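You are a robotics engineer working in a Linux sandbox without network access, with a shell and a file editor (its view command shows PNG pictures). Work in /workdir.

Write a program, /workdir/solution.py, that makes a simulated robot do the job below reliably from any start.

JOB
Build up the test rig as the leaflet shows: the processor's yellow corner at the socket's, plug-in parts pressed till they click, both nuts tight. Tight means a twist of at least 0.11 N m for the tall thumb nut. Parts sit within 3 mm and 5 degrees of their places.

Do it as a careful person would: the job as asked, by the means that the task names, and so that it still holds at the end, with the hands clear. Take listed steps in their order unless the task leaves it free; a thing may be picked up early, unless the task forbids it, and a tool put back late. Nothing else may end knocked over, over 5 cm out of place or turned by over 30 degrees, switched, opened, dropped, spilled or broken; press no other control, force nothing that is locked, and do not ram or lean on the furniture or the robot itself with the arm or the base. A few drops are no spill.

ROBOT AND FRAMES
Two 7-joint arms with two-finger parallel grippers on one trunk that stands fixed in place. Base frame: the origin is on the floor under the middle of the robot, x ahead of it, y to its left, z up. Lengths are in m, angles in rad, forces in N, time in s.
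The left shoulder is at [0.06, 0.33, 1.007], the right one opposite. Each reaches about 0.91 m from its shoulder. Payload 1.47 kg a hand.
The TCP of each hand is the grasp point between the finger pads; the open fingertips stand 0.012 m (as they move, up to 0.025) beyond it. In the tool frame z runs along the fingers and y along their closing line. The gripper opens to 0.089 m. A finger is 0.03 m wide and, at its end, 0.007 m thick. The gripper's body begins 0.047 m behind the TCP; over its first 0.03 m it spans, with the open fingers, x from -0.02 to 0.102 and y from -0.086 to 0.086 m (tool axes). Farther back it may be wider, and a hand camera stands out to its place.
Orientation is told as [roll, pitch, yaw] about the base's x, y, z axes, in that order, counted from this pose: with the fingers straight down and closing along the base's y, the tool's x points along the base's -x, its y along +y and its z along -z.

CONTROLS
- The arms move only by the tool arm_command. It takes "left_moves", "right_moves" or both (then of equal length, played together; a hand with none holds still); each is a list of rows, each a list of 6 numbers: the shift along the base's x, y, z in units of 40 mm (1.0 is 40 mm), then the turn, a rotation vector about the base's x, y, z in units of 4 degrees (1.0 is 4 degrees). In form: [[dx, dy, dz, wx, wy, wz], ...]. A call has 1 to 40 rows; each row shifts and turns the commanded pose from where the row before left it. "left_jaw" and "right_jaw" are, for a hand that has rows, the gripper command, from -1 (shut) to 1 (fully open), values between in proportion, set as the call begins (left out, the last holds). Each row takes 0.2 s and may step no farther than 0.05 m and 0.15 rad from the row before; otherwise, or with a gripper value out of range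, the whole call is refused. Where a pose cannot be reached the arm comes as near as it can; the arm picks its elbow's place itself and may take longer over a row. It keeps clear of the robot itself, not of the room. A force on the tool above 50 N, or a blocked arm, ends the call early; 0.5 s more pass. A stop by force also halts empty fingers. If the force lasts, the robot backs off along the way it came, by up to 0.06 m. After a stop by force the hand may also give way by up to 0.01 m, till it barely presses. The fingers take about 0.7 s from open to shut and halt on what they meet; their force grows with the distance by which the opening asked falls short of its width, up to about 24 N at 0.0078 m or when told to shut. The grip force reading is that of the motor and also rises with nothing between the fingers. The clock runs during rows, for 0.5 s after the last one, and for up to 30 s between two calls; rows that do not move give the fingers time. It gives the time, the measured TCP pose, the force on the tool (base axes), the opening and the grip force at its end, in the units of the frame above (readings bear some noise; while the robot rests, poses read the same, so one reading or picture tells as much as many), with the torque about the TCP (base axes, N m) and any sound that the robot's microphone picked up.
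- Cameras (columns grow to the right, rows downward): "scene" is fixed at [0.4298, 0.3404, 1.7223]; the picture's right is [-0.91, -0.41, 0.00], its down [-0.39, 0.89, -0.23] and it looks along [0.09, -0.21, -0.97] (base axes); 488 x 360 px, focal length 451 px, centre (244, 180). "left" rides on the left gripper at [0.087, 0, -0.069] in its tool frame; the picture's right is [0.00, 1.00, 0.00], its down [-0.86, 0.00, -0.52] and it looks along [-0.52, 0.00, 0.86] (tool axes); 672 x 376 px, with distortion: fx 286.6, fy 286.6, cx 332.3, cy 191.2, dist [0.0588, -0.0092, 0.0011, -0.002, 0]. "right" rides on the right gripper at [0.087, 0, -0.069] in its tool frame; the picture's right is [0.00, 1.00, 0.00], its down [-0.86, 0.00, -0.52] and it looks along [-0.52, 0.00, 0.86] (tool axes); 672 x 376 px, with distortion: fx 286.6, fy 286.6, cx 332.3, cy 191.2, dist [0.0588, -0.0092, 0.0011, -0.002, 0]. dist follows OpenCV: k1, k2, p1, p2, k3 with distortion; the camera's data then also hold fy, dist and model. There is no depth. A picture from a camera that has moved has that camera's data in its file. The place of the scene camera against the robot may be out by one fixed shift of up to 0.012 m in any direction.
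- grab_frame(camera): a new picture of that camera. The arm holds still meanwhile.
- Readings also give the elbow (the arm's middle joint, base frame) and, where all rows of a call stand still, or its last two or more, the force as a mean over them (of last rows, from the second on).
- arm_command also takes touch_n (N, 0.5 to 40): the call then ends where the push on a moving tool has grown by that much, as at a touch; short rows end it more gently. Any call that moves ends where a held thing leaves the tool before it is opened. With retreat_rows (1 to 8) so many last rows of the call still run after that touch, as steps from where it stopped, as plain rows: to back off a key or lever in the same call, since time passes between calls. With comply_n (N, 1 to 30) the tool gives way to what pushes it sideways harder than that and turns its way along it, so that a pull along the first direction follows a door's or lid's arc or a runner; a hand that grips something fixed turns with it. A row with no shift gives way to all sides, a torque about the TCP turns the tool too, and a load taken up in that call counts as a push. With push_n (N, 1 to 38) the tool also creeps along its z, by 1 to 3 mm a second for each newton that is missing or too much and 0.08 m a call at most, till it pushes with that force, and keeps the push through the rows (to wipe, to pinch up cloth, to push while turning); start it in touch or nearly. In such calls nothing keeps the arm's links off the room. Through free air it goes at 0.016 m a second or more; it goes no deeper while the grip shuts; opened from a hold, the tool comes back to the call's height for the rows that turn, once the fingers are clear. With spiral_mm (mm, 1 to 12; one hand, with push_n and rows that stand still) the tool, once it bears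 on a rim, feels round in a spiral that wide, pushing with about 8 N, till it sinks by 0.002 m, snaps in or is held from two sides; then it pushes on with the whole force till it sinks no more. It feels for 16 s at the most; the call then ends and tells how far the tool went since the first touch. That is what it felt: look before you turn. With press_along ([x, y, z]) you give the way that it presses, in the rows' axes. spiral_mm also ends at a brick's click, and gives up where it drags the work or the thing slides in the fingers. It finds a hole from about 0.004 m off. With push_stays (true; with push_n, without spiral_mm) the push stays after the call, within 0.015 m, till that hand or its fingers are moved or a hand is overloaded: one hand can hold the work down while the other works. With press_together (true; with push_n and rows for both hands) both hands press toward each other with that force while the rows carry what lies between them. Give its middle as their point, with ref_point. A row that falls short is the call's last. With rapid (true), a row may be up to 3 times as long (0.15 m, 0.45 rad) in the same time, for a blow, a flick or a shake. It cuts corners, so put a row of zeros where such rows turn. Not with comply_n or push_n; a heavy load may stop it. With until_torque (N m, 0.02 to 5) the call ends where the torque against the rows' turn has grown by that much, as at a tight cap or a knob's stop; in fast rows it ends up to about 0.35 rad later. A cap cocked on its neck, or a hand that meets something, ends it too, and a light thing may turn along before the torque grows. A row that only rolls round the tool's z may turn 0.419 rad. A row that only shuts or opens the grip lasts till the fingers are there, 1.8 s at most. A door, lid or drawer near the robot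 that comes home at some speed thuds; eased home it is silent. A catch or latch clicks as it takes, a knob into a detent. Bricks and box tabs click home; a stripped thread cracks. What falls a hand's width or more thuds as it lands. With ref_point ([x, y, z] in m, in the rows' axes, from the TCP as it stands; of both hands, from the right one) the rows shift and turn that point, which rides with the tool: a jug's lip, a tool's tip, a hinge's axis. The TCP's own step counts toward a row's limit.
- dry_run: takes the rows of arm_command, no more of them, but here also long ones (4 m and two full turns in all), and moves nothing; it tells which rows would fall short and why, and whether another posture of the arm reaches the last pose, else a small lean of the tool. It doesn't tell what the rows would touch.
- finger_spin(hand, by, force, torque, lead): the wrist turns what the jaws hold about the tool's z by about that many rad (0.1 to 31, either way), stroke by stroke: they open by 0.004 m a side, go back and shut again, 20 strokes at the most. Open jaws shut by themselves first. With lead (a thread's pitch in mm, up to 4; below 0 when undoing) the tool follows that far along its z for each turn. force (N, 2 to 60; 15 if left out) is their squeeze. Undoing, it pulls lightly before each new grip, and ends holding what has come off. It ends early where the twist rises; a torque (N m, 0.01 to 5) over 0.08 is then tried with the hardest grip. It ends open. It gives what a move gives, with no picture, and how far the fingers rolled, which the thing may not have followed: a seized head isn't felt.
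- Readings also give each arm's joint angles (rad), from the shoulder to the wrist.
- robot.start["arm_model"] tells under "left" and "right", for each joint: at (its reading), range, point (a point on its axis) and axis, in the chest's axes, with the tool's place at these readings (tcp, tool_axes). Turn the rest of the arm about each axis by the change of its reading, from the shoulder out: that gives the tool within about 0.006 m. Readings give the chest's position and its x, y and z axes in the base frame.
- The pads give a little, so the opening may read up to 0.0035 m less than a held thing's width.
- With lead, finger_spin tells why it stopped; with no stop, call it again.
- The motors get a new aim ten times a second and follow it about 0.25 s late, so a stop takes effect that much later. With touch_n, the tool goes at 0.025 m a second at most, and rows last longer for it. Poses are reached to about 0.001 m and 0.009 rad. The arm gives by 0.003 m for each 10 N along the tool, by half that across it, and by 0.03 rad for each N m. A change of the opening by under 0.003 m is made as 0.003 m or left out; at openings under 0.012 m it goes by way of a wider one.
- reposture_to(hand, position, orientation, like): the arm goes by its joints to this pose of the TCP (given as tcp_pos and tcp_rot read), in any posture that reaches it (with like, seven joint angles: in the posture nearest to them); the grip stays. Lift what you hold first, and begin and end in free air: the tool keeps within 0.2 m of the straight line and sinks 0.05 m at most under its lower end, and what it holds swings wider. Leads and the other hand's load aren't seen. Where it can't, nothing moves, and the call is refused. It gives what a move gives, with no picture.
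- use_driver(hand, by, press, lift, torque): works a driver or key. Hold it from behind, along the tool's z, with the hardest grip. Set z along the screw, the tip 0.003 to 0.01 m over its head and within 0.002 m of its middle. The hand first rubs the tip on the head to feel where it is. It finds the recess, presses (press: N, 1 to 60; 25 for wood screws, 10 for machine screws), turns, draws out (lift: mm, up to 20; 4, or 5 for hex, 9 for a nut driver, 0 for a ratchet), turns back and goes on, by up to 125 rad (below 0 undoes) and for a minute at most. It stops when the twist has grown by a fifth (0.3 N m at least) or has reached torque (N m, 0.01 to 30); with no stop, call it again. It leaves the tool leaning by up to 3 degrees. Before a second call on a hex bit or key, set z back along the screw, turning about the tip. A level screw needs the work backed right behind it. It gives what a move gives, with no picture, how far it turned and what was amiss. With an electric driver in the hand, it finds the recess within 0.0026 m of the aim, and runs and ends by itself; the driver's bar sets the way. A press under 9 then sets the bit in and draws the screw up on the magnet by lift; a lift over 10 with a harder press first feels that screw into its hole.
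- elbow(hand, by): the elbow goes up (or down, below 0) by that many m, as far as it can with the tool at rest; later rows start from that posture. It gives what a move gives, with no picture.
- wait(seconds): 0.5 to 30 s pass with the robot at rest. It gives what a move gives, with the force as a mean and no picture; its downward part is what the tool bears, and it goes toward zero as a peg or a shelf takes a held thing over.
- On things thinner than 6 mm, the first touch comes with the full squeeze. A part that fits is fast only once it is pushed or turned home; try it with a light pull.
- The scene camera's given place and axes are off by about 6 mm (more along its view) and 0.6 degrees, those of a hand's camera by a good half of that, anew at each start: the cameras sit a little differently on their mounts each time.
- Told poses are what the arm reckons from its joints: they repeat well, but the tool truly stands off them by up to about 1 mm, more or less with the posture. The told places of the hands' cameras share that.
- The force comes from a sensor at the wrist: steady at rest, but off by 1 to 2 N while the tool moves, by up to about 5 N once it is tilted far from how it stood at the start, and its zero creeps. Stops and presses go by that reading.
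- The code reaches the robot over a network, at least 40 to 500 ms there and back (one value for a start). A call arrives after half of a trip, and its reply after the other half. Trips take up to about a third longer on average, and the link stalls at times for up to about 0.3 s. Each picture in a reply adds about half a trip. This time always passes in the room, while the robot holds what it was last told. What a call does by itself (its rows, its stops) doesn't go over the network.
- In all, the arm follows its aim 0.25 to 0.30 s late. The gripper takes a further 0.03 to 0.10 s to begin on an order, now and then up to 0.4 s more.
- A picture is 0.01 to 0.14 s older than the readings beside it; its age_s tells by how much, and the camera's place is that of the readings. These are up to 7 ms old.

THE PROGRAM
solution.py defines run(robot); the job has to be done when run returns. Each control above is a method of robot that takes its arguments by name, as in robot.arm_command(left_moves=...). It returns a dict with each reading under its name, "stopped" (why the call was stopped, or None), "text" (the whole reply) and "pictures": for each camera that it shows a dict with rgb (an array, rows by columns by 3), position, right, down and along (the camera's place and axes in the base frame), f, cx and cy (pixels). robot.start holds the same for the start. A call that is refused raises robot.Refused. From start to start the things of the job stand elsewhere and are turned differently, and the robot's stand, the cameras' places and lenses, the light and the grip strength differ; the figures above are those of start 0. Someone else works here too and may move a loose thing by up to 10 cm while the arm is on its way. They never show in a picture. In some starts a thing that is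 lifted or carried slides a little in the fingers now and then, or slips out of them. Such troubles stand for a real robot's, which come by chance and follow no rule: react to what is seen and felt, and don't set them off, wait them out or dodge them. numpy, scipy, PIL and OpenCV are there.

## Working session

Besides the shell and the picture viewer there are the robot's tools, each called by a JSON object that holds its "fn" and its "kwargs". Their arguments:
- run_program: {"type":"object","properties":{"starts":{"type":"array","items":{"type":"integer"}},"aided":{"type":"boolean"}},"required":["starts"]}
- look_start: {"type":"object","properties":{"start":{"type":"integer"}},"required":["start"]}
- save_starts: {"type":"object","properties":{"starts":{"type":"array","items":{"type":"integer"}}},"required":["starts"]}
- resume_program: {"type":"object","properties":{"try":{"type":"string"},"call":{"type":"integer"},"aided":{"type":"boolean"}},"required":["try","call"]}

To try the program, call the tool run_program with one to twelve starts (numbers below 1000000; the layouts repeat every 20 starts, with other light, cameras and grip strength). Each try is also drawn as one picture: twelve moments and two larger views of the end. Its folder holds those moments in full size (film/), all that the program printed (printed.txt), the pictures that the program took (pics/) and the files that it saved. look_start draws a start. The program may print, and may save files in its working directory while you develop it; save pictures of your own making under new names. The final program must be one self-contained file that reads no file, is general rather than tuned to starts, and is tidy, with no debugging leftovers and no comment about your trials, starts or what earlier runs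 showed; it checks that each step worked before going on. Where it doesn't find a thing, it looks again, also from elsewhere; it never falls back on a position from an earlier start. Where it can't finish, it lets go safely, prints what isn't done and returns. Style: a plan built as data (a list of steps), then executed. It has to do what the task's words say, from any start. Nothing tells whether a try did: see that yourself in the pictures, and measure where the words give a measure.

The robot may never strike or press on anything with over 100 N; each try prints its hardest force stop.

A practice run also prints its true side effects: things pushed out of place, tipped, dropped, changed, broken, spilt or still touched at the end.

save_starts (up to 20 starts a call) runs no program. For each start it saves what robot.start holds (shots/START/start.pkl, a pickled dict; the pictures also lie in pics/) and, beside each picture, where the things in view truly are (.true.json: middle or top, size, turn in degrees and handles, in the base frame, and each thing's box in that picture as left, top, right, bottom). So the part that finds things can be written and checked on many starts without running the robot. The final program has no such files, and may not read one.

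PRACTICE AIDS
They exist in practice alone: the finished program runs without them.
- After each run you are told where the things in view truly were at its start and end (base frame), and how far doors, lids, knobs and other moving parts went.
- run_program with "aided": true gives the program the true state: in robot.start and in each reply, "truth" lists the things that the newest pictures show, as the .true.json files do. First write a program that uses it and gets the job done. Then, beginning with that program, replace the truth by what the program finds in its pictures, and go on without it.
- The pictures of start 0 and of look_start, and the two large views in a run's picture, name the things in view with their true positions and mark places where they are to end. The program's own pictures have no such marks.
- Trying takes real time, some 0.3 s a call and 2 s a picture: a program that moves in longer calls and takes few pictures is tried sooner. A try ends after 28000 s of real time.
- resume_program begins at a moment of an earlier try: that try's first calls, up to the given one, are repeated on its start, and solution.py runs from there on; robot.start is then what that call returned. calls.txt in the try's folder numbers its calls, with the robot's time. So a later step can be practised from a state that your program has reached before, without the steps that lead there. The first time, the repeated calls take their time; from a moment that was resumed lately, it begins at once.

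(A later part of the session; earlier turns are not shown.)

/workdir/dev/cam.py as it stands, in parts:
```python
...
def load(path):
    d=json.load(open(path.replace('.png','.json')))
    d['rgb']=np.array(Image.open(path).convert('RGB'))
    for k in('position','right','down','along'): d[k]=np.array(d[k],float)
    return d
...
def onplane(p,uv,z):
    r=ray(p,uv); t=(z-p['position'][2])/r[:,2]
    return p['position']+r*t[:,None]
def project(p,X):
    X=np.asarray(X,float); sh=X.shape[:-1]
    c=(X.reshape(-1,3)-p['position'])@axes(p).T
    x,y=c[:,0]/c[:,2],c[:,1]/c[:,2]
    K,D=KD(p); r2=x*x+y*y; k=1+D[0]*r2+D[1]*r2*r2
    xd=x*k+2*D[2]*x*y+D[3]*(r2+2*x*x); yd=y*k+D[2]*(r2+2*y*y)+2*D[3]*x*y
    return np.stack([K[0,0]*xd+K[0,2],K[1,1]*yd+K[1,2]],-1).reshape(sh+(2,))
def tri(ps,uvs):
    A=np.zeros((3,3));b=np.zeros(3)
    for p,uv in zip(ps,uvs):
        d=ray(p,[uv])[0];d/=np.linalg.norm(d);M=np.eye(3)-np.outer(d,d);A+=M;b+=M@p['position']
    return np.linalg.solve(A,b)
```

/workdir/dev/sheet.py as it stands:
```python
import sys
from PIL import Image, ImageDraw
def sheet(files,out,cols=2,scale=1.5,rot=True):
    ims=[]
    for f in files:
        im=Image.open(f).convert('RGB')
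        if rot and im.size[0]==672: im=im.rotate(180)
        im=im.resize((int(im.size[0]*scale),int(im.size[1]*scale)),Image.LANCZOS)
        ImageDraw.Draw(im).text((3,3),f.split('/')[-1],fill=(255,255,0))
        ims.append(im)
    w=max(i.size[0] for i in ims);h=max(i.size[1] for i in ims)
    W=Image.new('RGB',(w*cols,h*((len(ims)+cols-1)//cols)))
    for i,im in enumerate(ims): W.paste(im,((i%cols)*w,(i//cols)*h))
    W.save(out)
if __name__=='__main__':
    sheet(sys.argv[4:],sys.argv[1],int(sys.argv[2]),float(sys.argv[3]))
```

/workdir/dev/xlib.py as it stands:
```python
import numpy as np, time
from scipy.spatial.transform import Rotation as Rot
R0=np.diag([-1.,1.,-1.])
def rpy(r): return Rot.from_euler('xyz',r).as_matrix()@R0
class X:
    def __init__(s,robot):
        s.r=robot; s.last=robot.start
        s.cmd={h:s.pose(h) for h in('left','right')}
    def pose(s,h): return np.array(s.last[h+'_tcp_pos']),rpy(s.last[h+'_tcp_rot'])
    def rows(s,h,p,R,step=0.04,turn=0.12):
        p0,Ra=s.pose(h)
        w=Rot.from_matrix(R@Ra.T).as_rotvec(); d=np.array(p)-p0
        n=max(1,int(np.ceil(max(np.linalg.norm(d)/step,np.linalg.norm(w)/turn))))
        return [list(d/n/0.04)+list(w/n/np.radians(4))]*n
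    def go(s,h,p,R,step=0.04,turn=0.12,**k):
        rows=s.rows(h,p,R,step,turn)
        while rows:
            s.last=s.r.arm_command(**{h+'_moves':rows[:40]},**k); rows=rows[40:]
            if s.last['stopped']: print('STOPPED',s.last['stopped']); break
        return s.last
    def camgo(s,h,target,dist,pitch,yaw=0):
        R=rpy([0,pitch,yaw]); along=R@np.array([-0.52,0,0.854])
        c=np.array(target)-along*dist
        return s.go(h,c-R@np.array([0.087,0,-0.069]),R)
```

View /workdir/v/a.png

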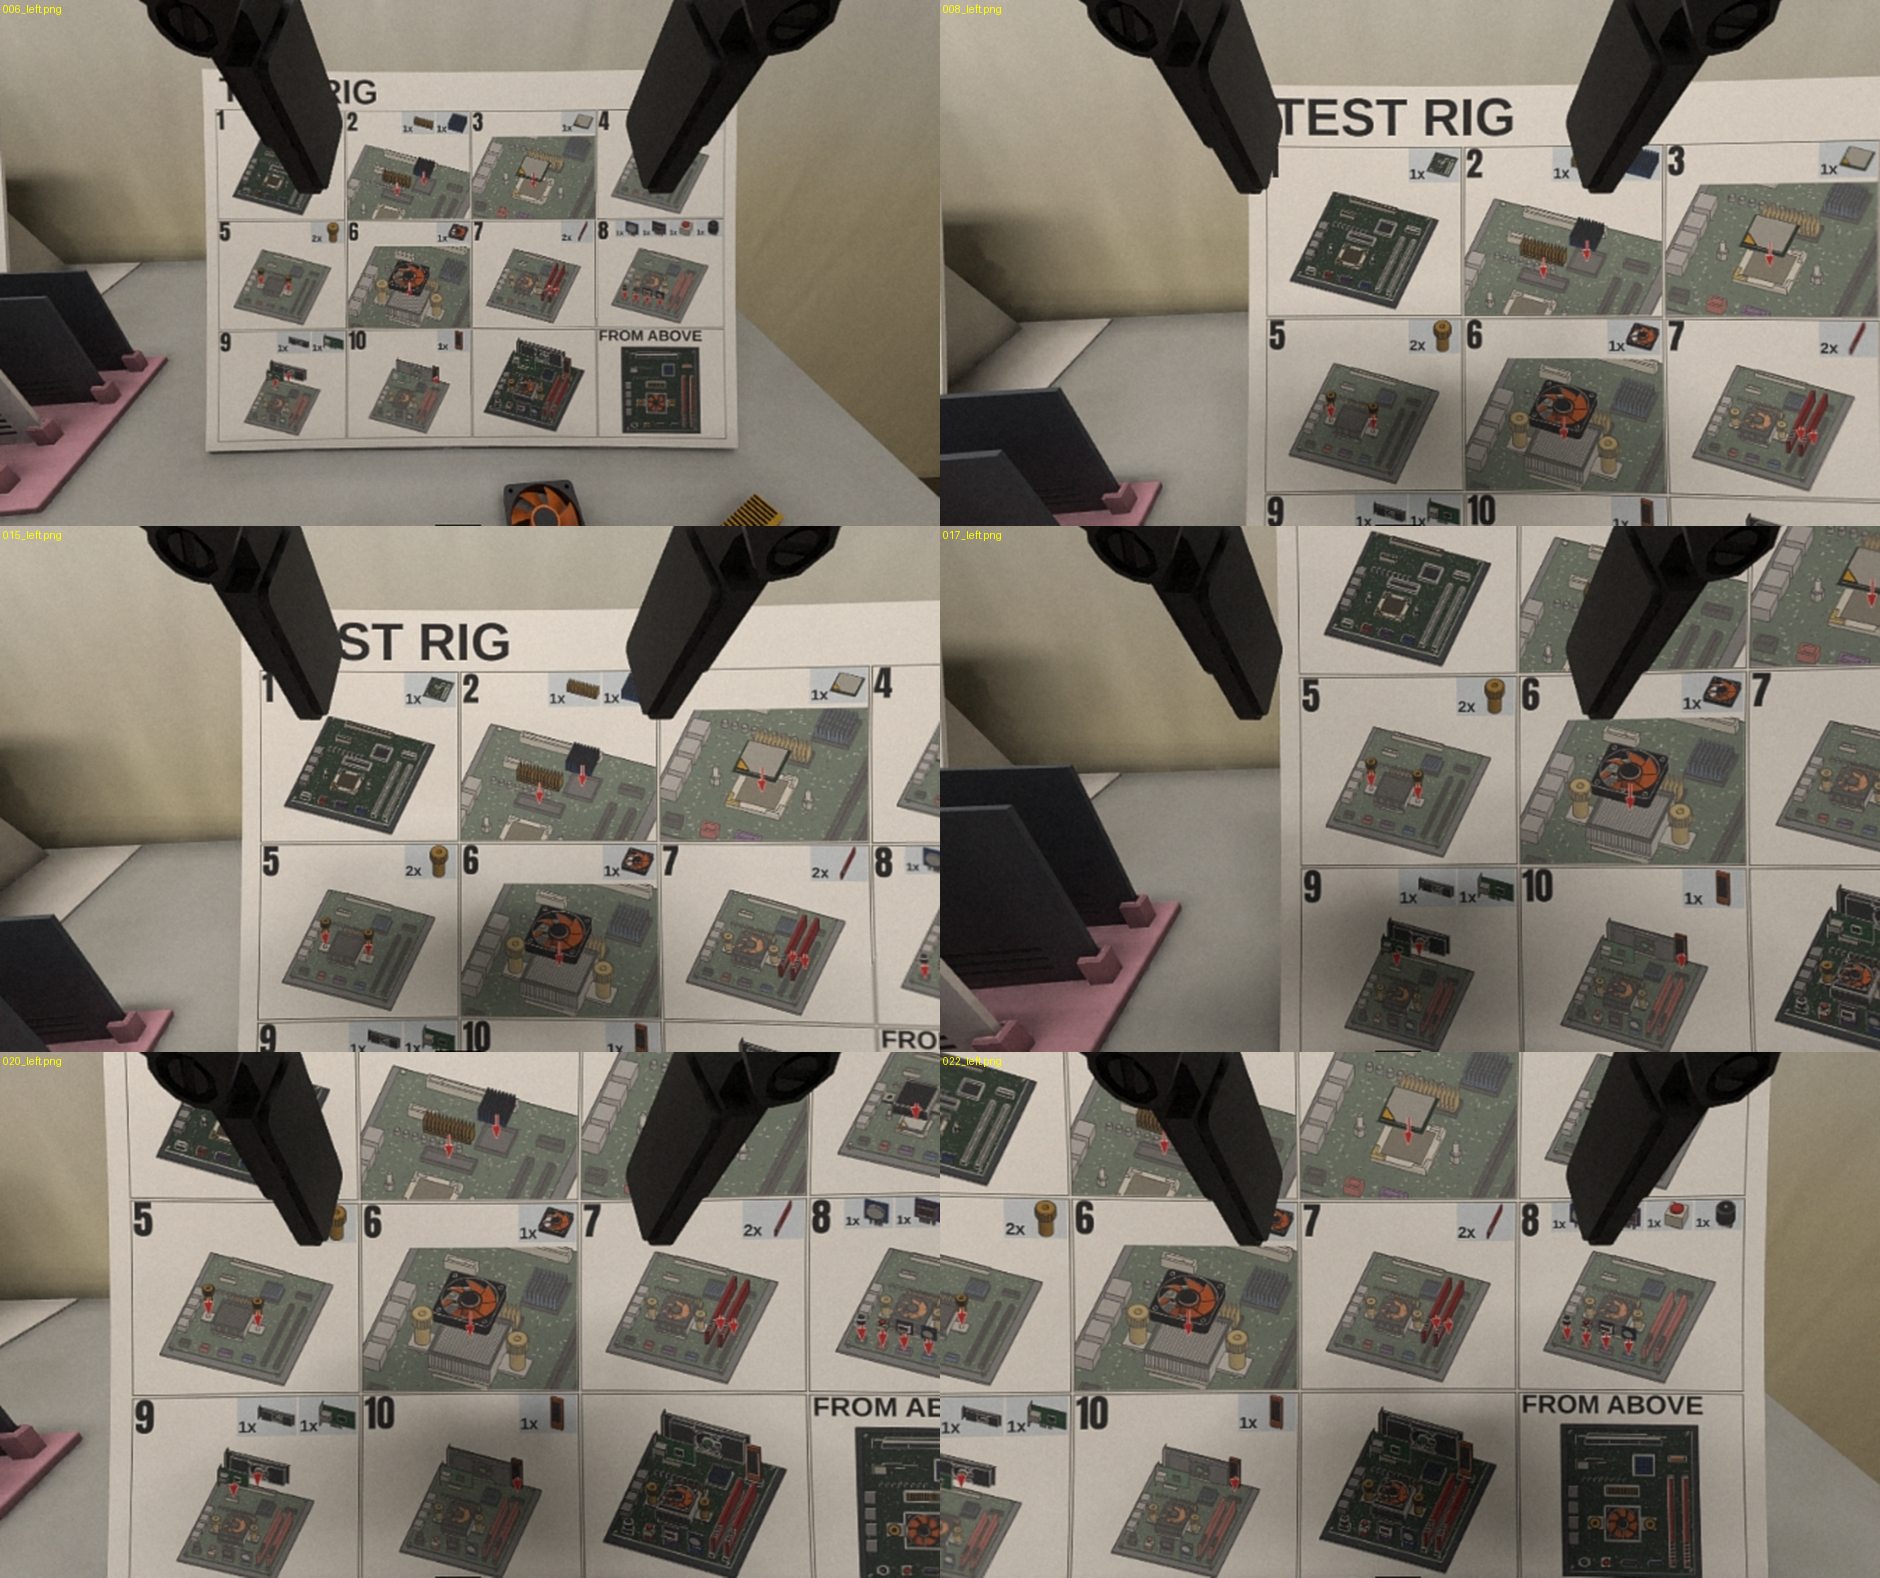

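```bash
cd /workdir/dev && python3 -c "
from cam import *
P=lambda n:load(f'../runs/002_start0/pics/{n:03d}_left.png')
f=lambda x,y:(671-x/1.4,375-y/1.4)
a=tri([P(6),P(8),P(17)],[f(218,221),f(1266-940,319),f(1300-940,677-526)]);print(a)
b=tri([P(6),P(20),P(22)],[f(598,329),f(807,1393-1052),f(1519-940,1393-1052)]);print(b)
c=tri([P(6),P(8),P(15)],[f(216,111),f(1266-940,150),f(260,673-526)]);print(c)
d=tri([P(6),P(20),P(17)],[f(219,331),f(131,1398-1052),f(1300-940,869-526)]);print(d)
print(c-d,np.linalg.norm(c-d),b-d,np.linalg.norm(b-d))
L=load('../shots/11/pics/000_left.png')
"; cd ..; python3 dev/sheet.py v/a.png 2 1.4 shots/11/pics/000_*.png
```

```text
[0.92469294 0.34226341 0.89788195]
[0.86345227 0.04219765 0.82020472]
[0.97127987 0.34081627 0.97159515]
[0.88167056 0.3455741  0.821396  ]
[ 0.08960931 -0.00475783  0.15019916] 0.1749635756885362 [-0.01821828 -0.30337645 -0.00119128] 0.30392531585212745
```

View /workdir/v/a.png

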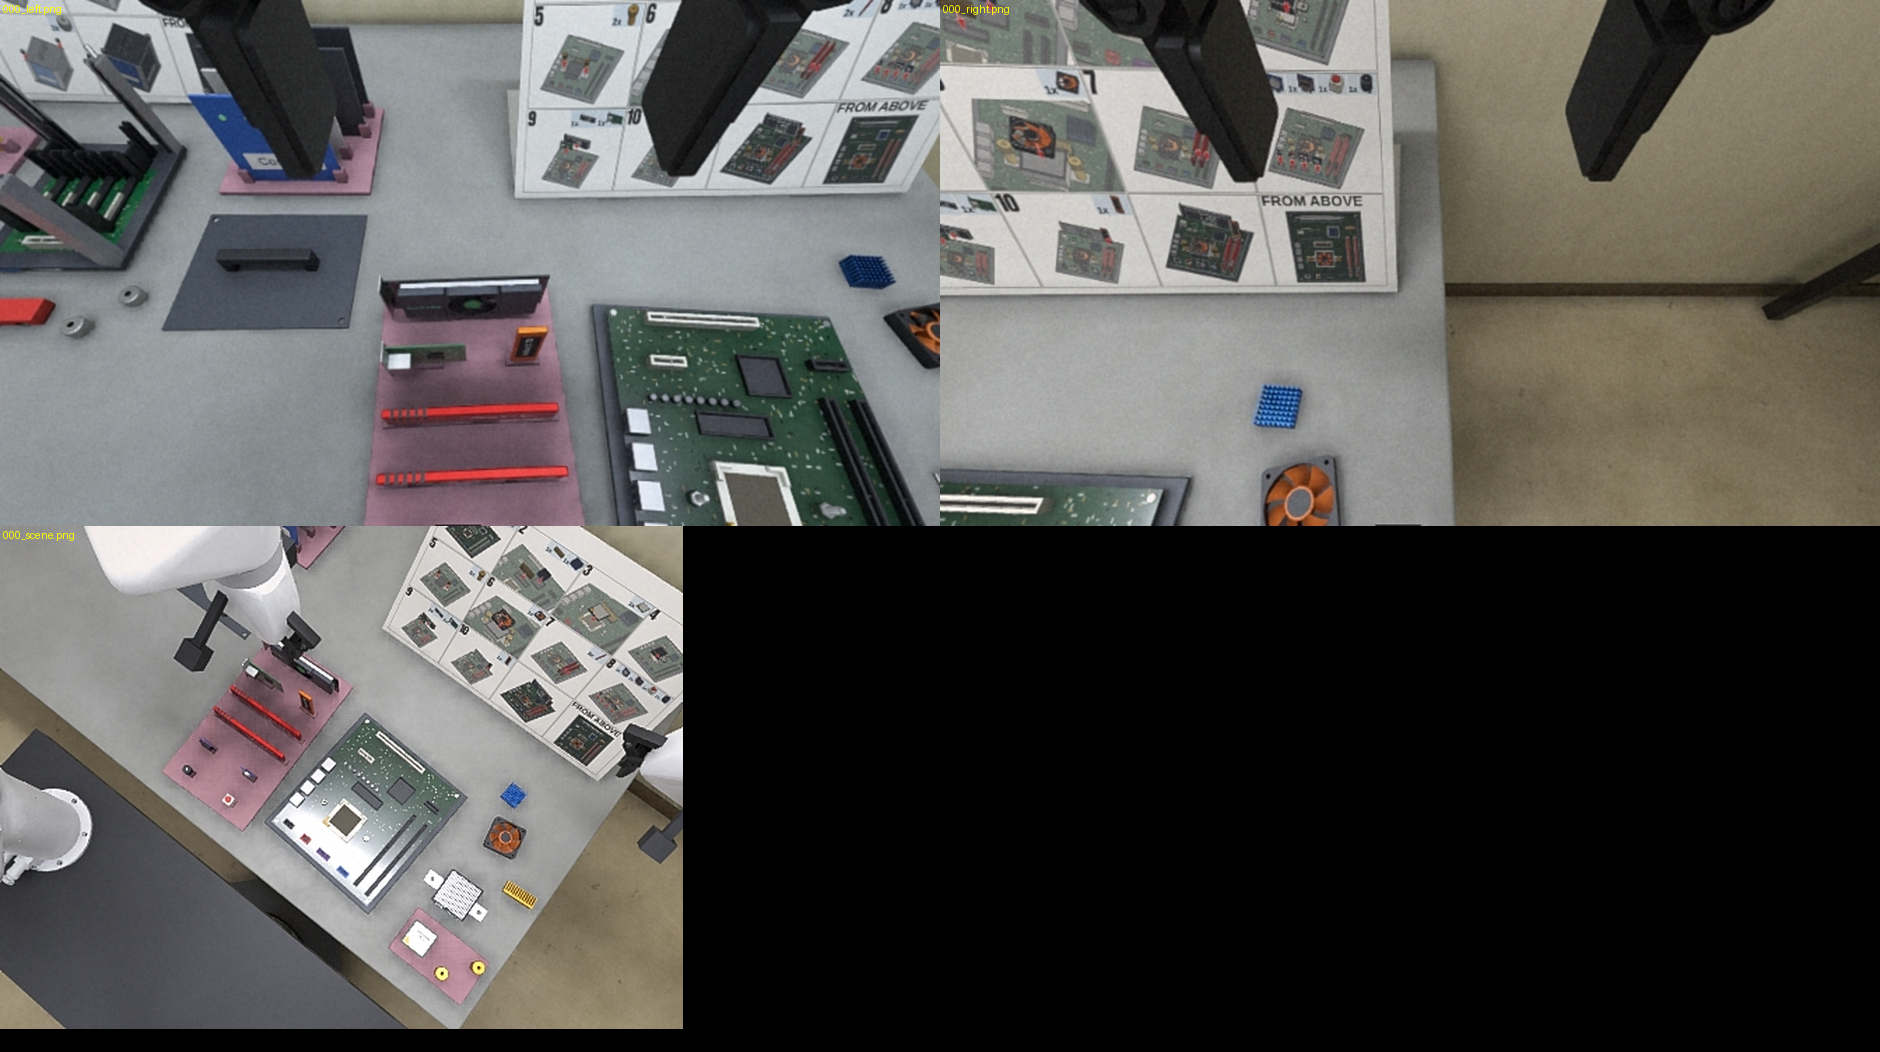

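```bash
cd /workdir/dev && python3 -c "
from cam import *
f=lambda x,y:(671-x/1.4,375-y/1.4)
L=load('../shots/11/pics/000_left.png');R=load('../shots/11/pics/000_right.png')
print(onplane(L,[f(516,197),f(905,192)],0.74),onplane(R,[f(1397-940,292)],0.74))
"
cat > e2.py <<'E'
def run(robot):
    x=X(robot)
    x.go('left',[0.35,0.45,1.08],rpy([0,0,0]))
    bl=np.array([0.672,0.145,0.74]); u=np.array([-0.025,-1,0]); v=np.array([0.512,-0.013,0.859])
    x.camgo('right',bl+u*0.35+v*0.14,0.25,-0.3,0)
    for row in (0,1,2):
        for col in ((3,2,1,0) if row!=1 else (0,1,2,3)):
            r=x.camgo('right',bl+u*(0.008+0.1013*(col+.5))+v*(0.008+0.0875*(row+.5)+0.01),0.135,-0.42,0); print(r['right_tcp_pos'],r['right_tcp_rot'],r['stopped'],r['time'])
            robot.grab_frame(camera='right')
    x.go('right',[0.55,-0.2,1.05],rpy([0,0,0]))
    c=np.array([0.381,-0.03,0.75])
    x.camgo('right',c,0.25,0.3,0); robot.grab_frame(camera='right')
    for dx in (-0.08,0,0.08):
        for dy in (-0.05,0.05):
            r=x.camgo('right',c+[dx,dy,0],0.16,0.2,0); print(r['right_tcp_pos'],r['right_tcp_rot'],r['stopped'],r['time']); robot.grab_frame(camera='right')
    for t in ([0.275,-0.22,0.76],[0.36,-0.214,0.75],[0.419,-0.288,0.75],[0.5,-0.22,0.75]):
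        r=x.camgo('right',t,0.15,0.0,0); print(r['right_tcp_pos'],r['right_tcp_rot'],r['stopped'],r['time']); robot.grab_frame(camera='right')
    x.go('right',[0.4,-0.35,1.05],rpy([0,0,0]))
    for t,d in (([0.28,0.18,0.76],0.16),([0.38,0.18,0.76],0.2),([0.47,0.18,0.78],0.2)):
        r=x.camgo('left',t,d,0.0,0); print(r['left_tcp_pos'],r['left_tcp_rot'],r['stopped'],r['time']); robot.grab_frame(camera='left')
E
cd ..; cat dev/xlib.py dev/e2.py > solution.py
```

```text
[[ 0.64283244  0.12834692  0.74      ]
 [ 0.64542279 -0.29749249  0.74      ]] [[ 0.64147438 -0.28777658  0.74      ]]
```

```bash
cd /workdir; sed -i 's/bl=np.array(\[0.672,0.145,0.74\]); u=np.array(\[-0.025,-1,0\]); v=np.array(\[0.512,-0.013,0.859\])/bl=np.array([0.645,0.130,0.74]); u=np.array([0,-1,0]); v=np.array([0.512,0,0.859])/' dev/e2.py; cat dev/xlib.py dev/e2.py > solution.py; grep -n "bl=" solution.py
```

```text
28:    bl=np.array([0.645,0.130,0.74]); u=np.array([0,-1,0]); v=np.array([0.512,0,0.859])
```

{"fn": "run_program", "kwargs": {"starts": [11]}}

```text
start 11: the program ran to its end; ended at 52 s after 56 calls; force stops 0; side effects: none; picture: runs/003_start11/film.png
truly, at the start (base frame, m): test rig middle [0.381, -0.03, 0.76], turned -93.0 degrees; test processor middle [0.275, -0.207, 0.76], turned -90.0 degrees; processor cooler middle [0.36, -0.214, 0.752], turned -89.0 degrees; memory module middle [0.36, 0.183, 0.765], turned -178.0 degrees; memory module middle [0.402, 0.184, 0.765], turned -178.0 degrees; graphics card middle [0.494, 0.188, 0.783], turned -88.0 degrees; network card middle [0.441, 0.219, 0.778], turned -88.0 degrees; flash drive middle [0.448, 0.139, 0.788], turned -88.0 degrees; round beeper middle [0.258, 0.222, 0.758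], turned -88.0 degrees; start module middle [0.261, 0.142, 0.759], turned -88.0 degrees; code display middle [0.306, 0.224, 0.765], turned -88.0 degrees; clock module middle [0.309, 0.144, 0.765], turned -88.0 degrees; square heat sink middle [0.538, -0.195, 0.747], turned 85.0 degrees; long heat sink middle [0.419, -0.288, 0.746], turned 95.0 degrees; tall thumb nut middle [0.255, -0.258, 0.764], turned 90.0 degrees; tall thumb nut middle [0.293, -0.294, 0.764], turned 90.0 degrees
truly, at the end (base frame, m): test rig middle [0.381, -0.03, 0.76], turned -93.0 degrees; test processor middle [0.275, -0.207, 0.76], turned -90.0 degrees; processor cooler middle [0.36, -0.214, 0.752], turned -89.0 degrees; memory module middle [0.36, 0.183, 0.765], turned -178.0 degrees; memory module middle [0.402, 0.184, 0.765], turned -178.0 degrees; graphics card middle [0.494, 0.188, 0.783], turned -88.0 degrees; network card middle [0.441, 0.219, 0.778], turned -88.0 degrees; flash drive middle [0.448, 0.139, 0.788], turned -88.0 degrees; round beeper middle [0.258, 0.222, 0.758], turned -88.0 degrees; start module middle [0.261, 0.142, 0.759], turned -88.0 degrees; code display middle [0.306, 0.224, 0.765], turned -88.0 degrees; clock module middle [0.309, 0.144, 0.765], turned -88.0 degrees; square heat sink middle [0.538, -0.195, 0.747], turned 85.0 degrees; long heat sink middle [0.419, -0.288, 0.746], turned 95.0 degrees; tall thumb nut middle [0.255, -0.258, 0.764], turned 90.0 degrees; tall thumb nut middle [0.293, -0.294, 0.764], turned 90.0 degrees
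[0.6721, -0.2321, 0.8422] [-0.002, -0.417, 0.004] None 5.8
[0.674, -0.1319, 0.8417] [0.005, -0.422, -0.003] None 7.1
[0.6737, -0.0302, 0.8427] [-0.009, -0.419, 0.001] None 8.4
[0.6734, 0.0634, 0.8427] [0.011, -0.424, -0.002] None 10.6
[0.6731, 0.0639, 0.8448] [0.011, -0.424, -0.002] None 12.3
[0.7181, -0.03, 0.9169] [-0.001, -0.416, 0.002] None 13.8
[0.7181, -0.1309, 0.9166] [-0.004, -0.419, 0.0] None 15.3
[0.7177, -0.2327, 0.9173] [0.002, -0.426, 0.0] None 16.7
[0.7622, -0.2323, 0.9925] [0.002, -0.421, 0.0] None 18.2
[0.7632, -0.1314, 0.9929] [0.0, -0.419, 0.0] None 19.7
[0.7626, -0.0472, 0.9919] [0.0, -0.419, -0.002] None 21.0
[0.7624, -0.0466, 0.9919] [0.002, -0.42, 0.0] None 21.9
[0.3181, -0.0796, 0.8154] [0.002, 0.204, 0.007] None 27.9
[0.3188, 0.0203, 0.8148] [0.002, 0.201, -0.004] None 29.2
[0.3971, -0.0808, 0.8167] [0.003, 0.196, -0.002] None 30.7
[0.3987, 0.0202, 0.8148] [-0.005, 0.202, 0.003] None 32.0
[0.4786, -0.0798, 0.8158] [0.0, 0.201, -0.002] None 33.7
[0.478, 0.02, 0.8151] [-0.002, 0.199, -0.003] None 35.0
[0.2853, -0.2201, 0.8194] [0.002, -0.002, 0.002] None 38.1
[0.3679, -0.214, 0.8093] [0.0, 0.0, 0.002] None 40.2
[0.4278, -0.2888, 0.809] [0.002, 0.002, 0.002] None 41.5
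[0.51, -0.2193, 0.8092] [-0.002, 0.004, 0.002] None 42.9
[0.2842, 0.181, 0.8287] [0.0, 0.0, 0.0] None 48.6
[0.3626, 0.1797, 0.861] [0.0, 0.0, 0.0] None 50.7
[0.4529, 0.1806, 0.8815] [0.0, 0.004, 0.0] None 52.0
```

```bash
cd /workdir/dev && ls ../runs/003_start11/pics/*.png | xargs -n1 basename | tr '\n' ' ' && python3 -c "
from cam import *
import glob
fs=sorted(glob.glob('../runs/003_start11/pics/*right.png'))[1:13]
bl=np.array([0.645,0.130,0.74]); u=np.array([0,-1,0]); v=np.array([0.512,0,0.859])
k=0
W=np.zeros((3*520,4*580,3),np.uint8)
ps=[load(f) for f in fs]
for row in (0,1,2):
    for col in range(4):
        c=bl+u*(0.008+0.1013*(col+.5))+v*(0.008+0.0875*(row+.5))
        p=min(ps,key=lambda p:np.linalg.norm(project(p,c)-[332,170]))
        a,b=np.meshgrid((np.arange(580)-290)*0.0002,(260-np.arange(520))*0.0002)
        m=project(p,c+a[...,None]*u+b[...,None]*v).astype(np.float32)
        im=cv2.remap(p['rgb'],m[...,0],m[...,1],cv2.INTER_CUBIC)
        im=np.clip((im/255.)**0.7*270,0,255)
        W[(2-row)*520:(3-row)*520,col*580:(col+1)*580]=im
Image.fromarray(W).save('../v/leaflet.png')
"
```

```text
000_left.png 000_right.png 000_scene.png 005_right.png 007_right.png 009_right.png 011_right.png 014_right.png 016_right.png 018_right.png 020_right.png 023_right.png 025_right.png 027_right.png 029_right.png 033_right.png 035_right.png 037_right.png 040_right.png 042_right.png 044_right.png 047_right.png 049_right.png 052_right.png 054_right.png 056_right.png 060_left.png 062_left.png 064_left.png 
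```

View /workdir/v/leaflet.png

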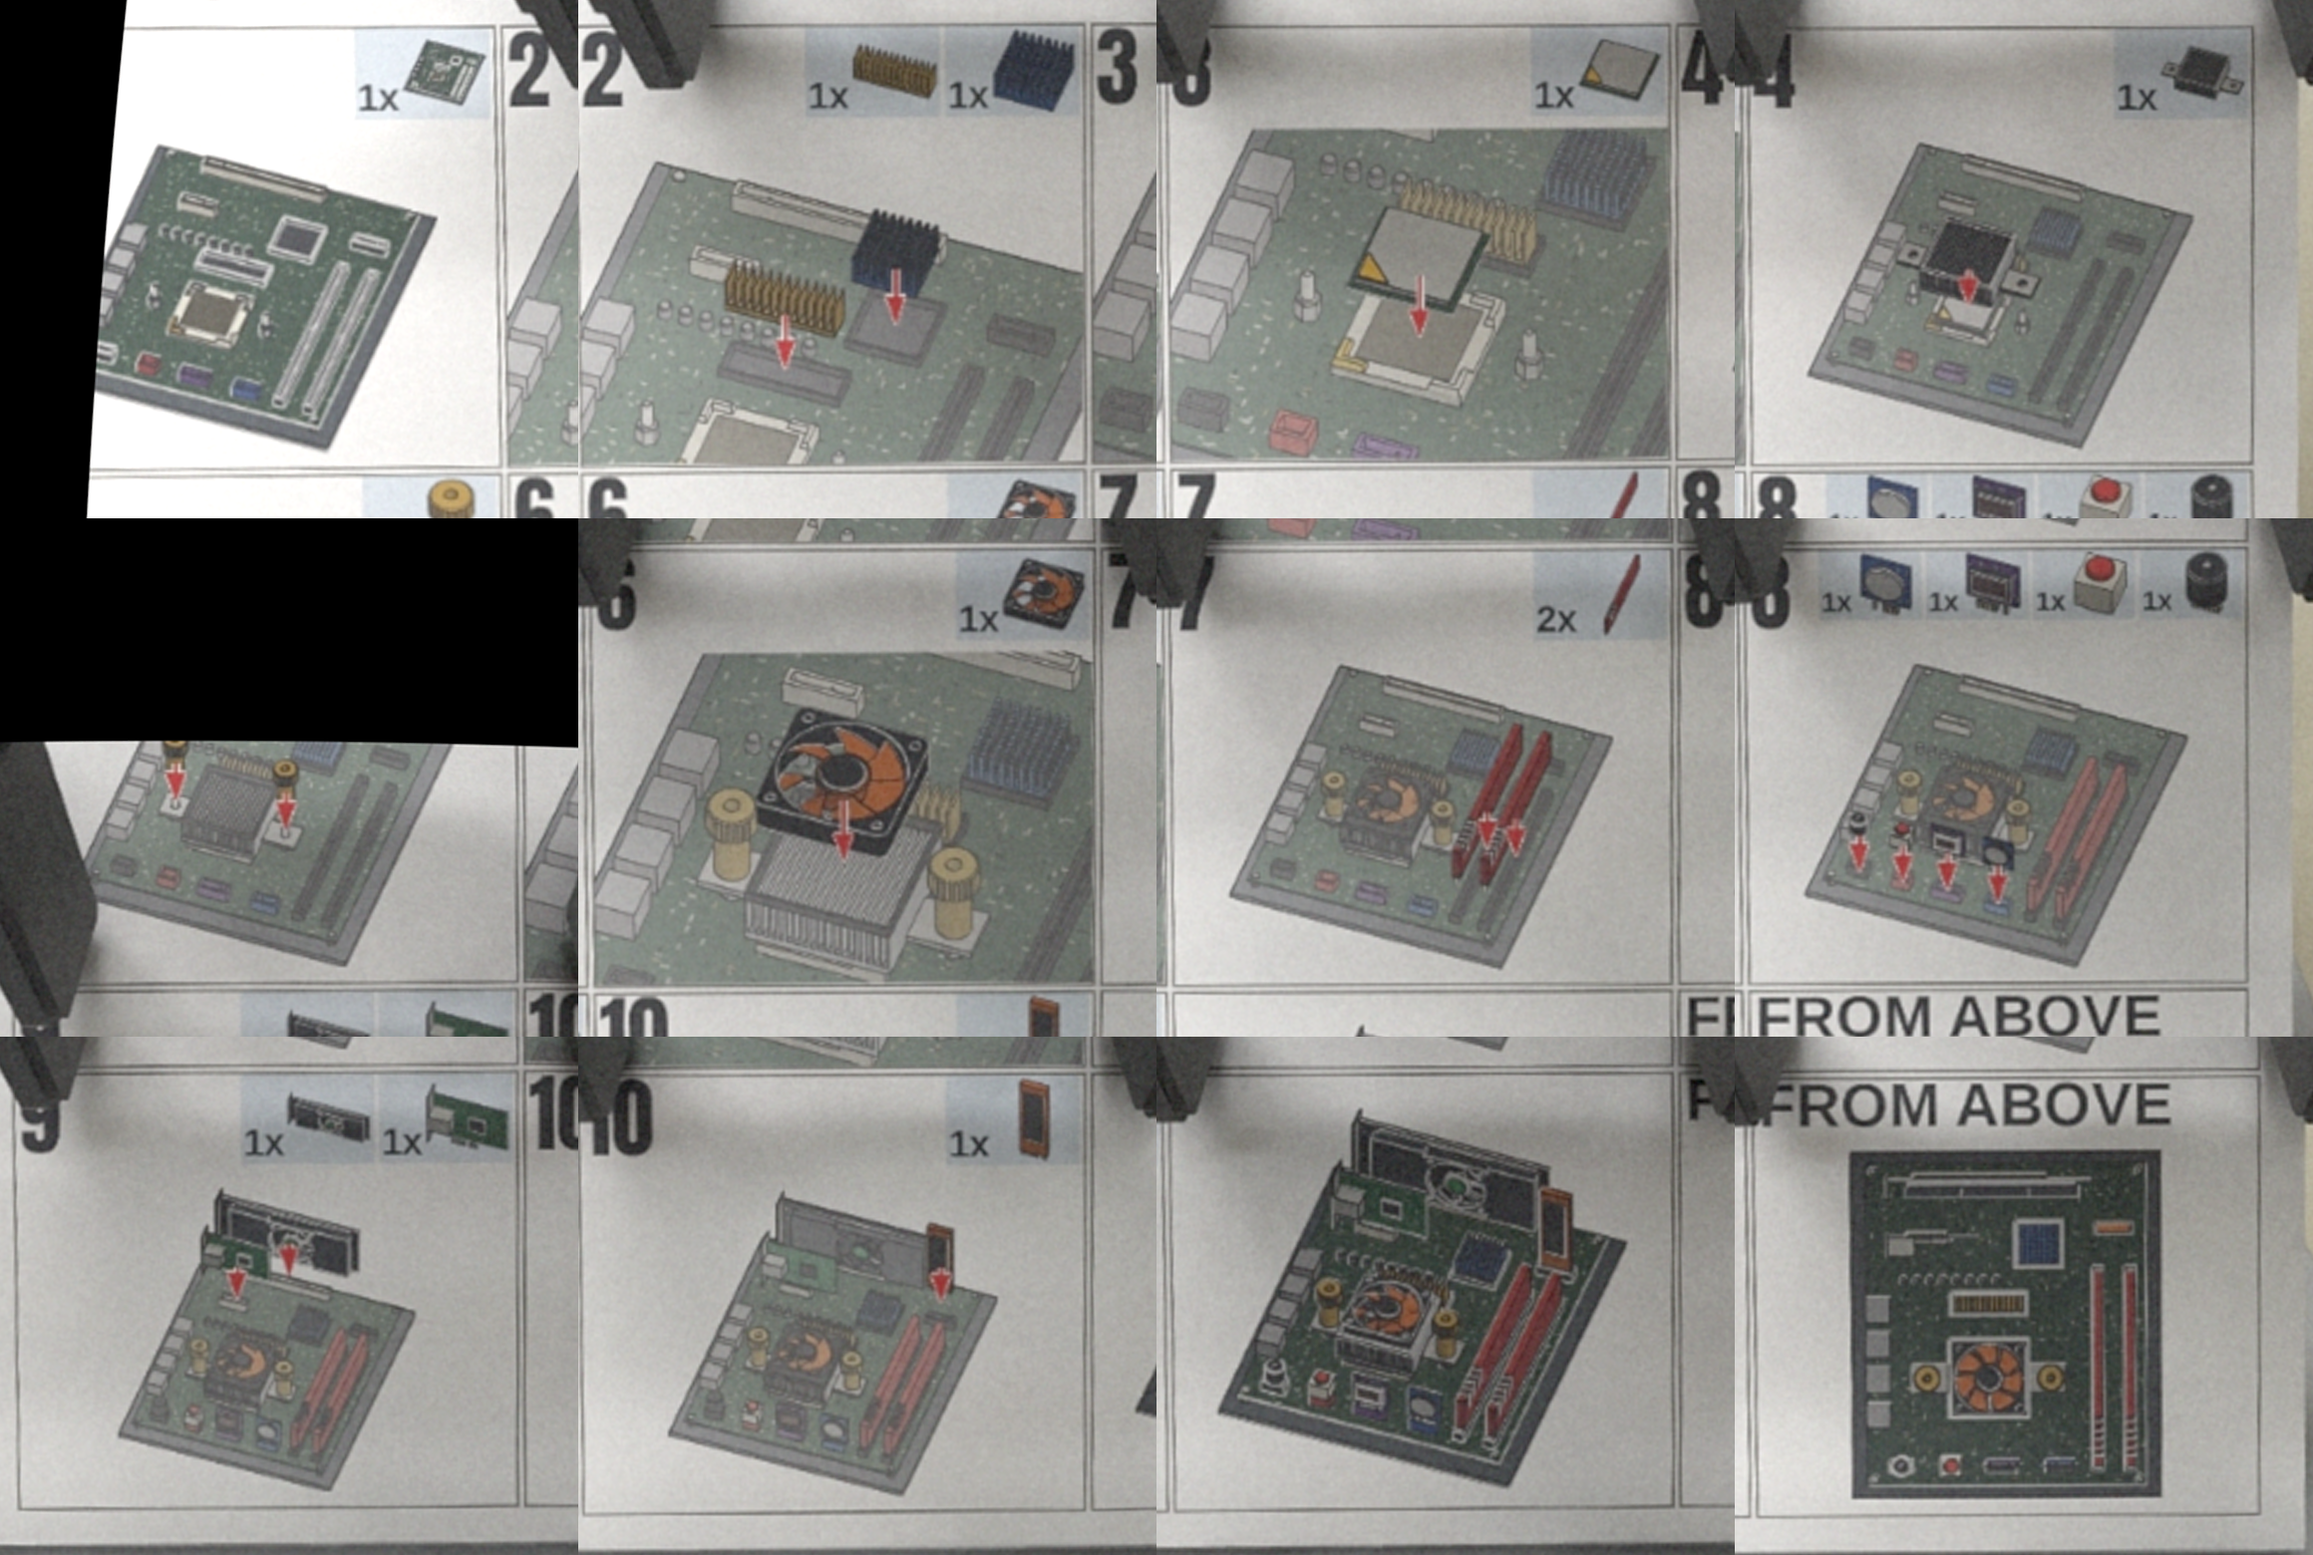

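```bash
cd /workdir; P=runs/003_start11/pics; python3 dev/sheet.py v/a.png 2 1.5 $P/033_right.png $P/035_right.png $P/037_right.png $P/040_right.png $P/042_right.png $P/044_right.png $P/047_right.png $P/049_right.png;  python3 dev/sheet.py v/b.png 2 1.5 $P/052_right.png $P/054_right.png $P/056_right.png $P/06*left.png
```

```text
(no output)
```

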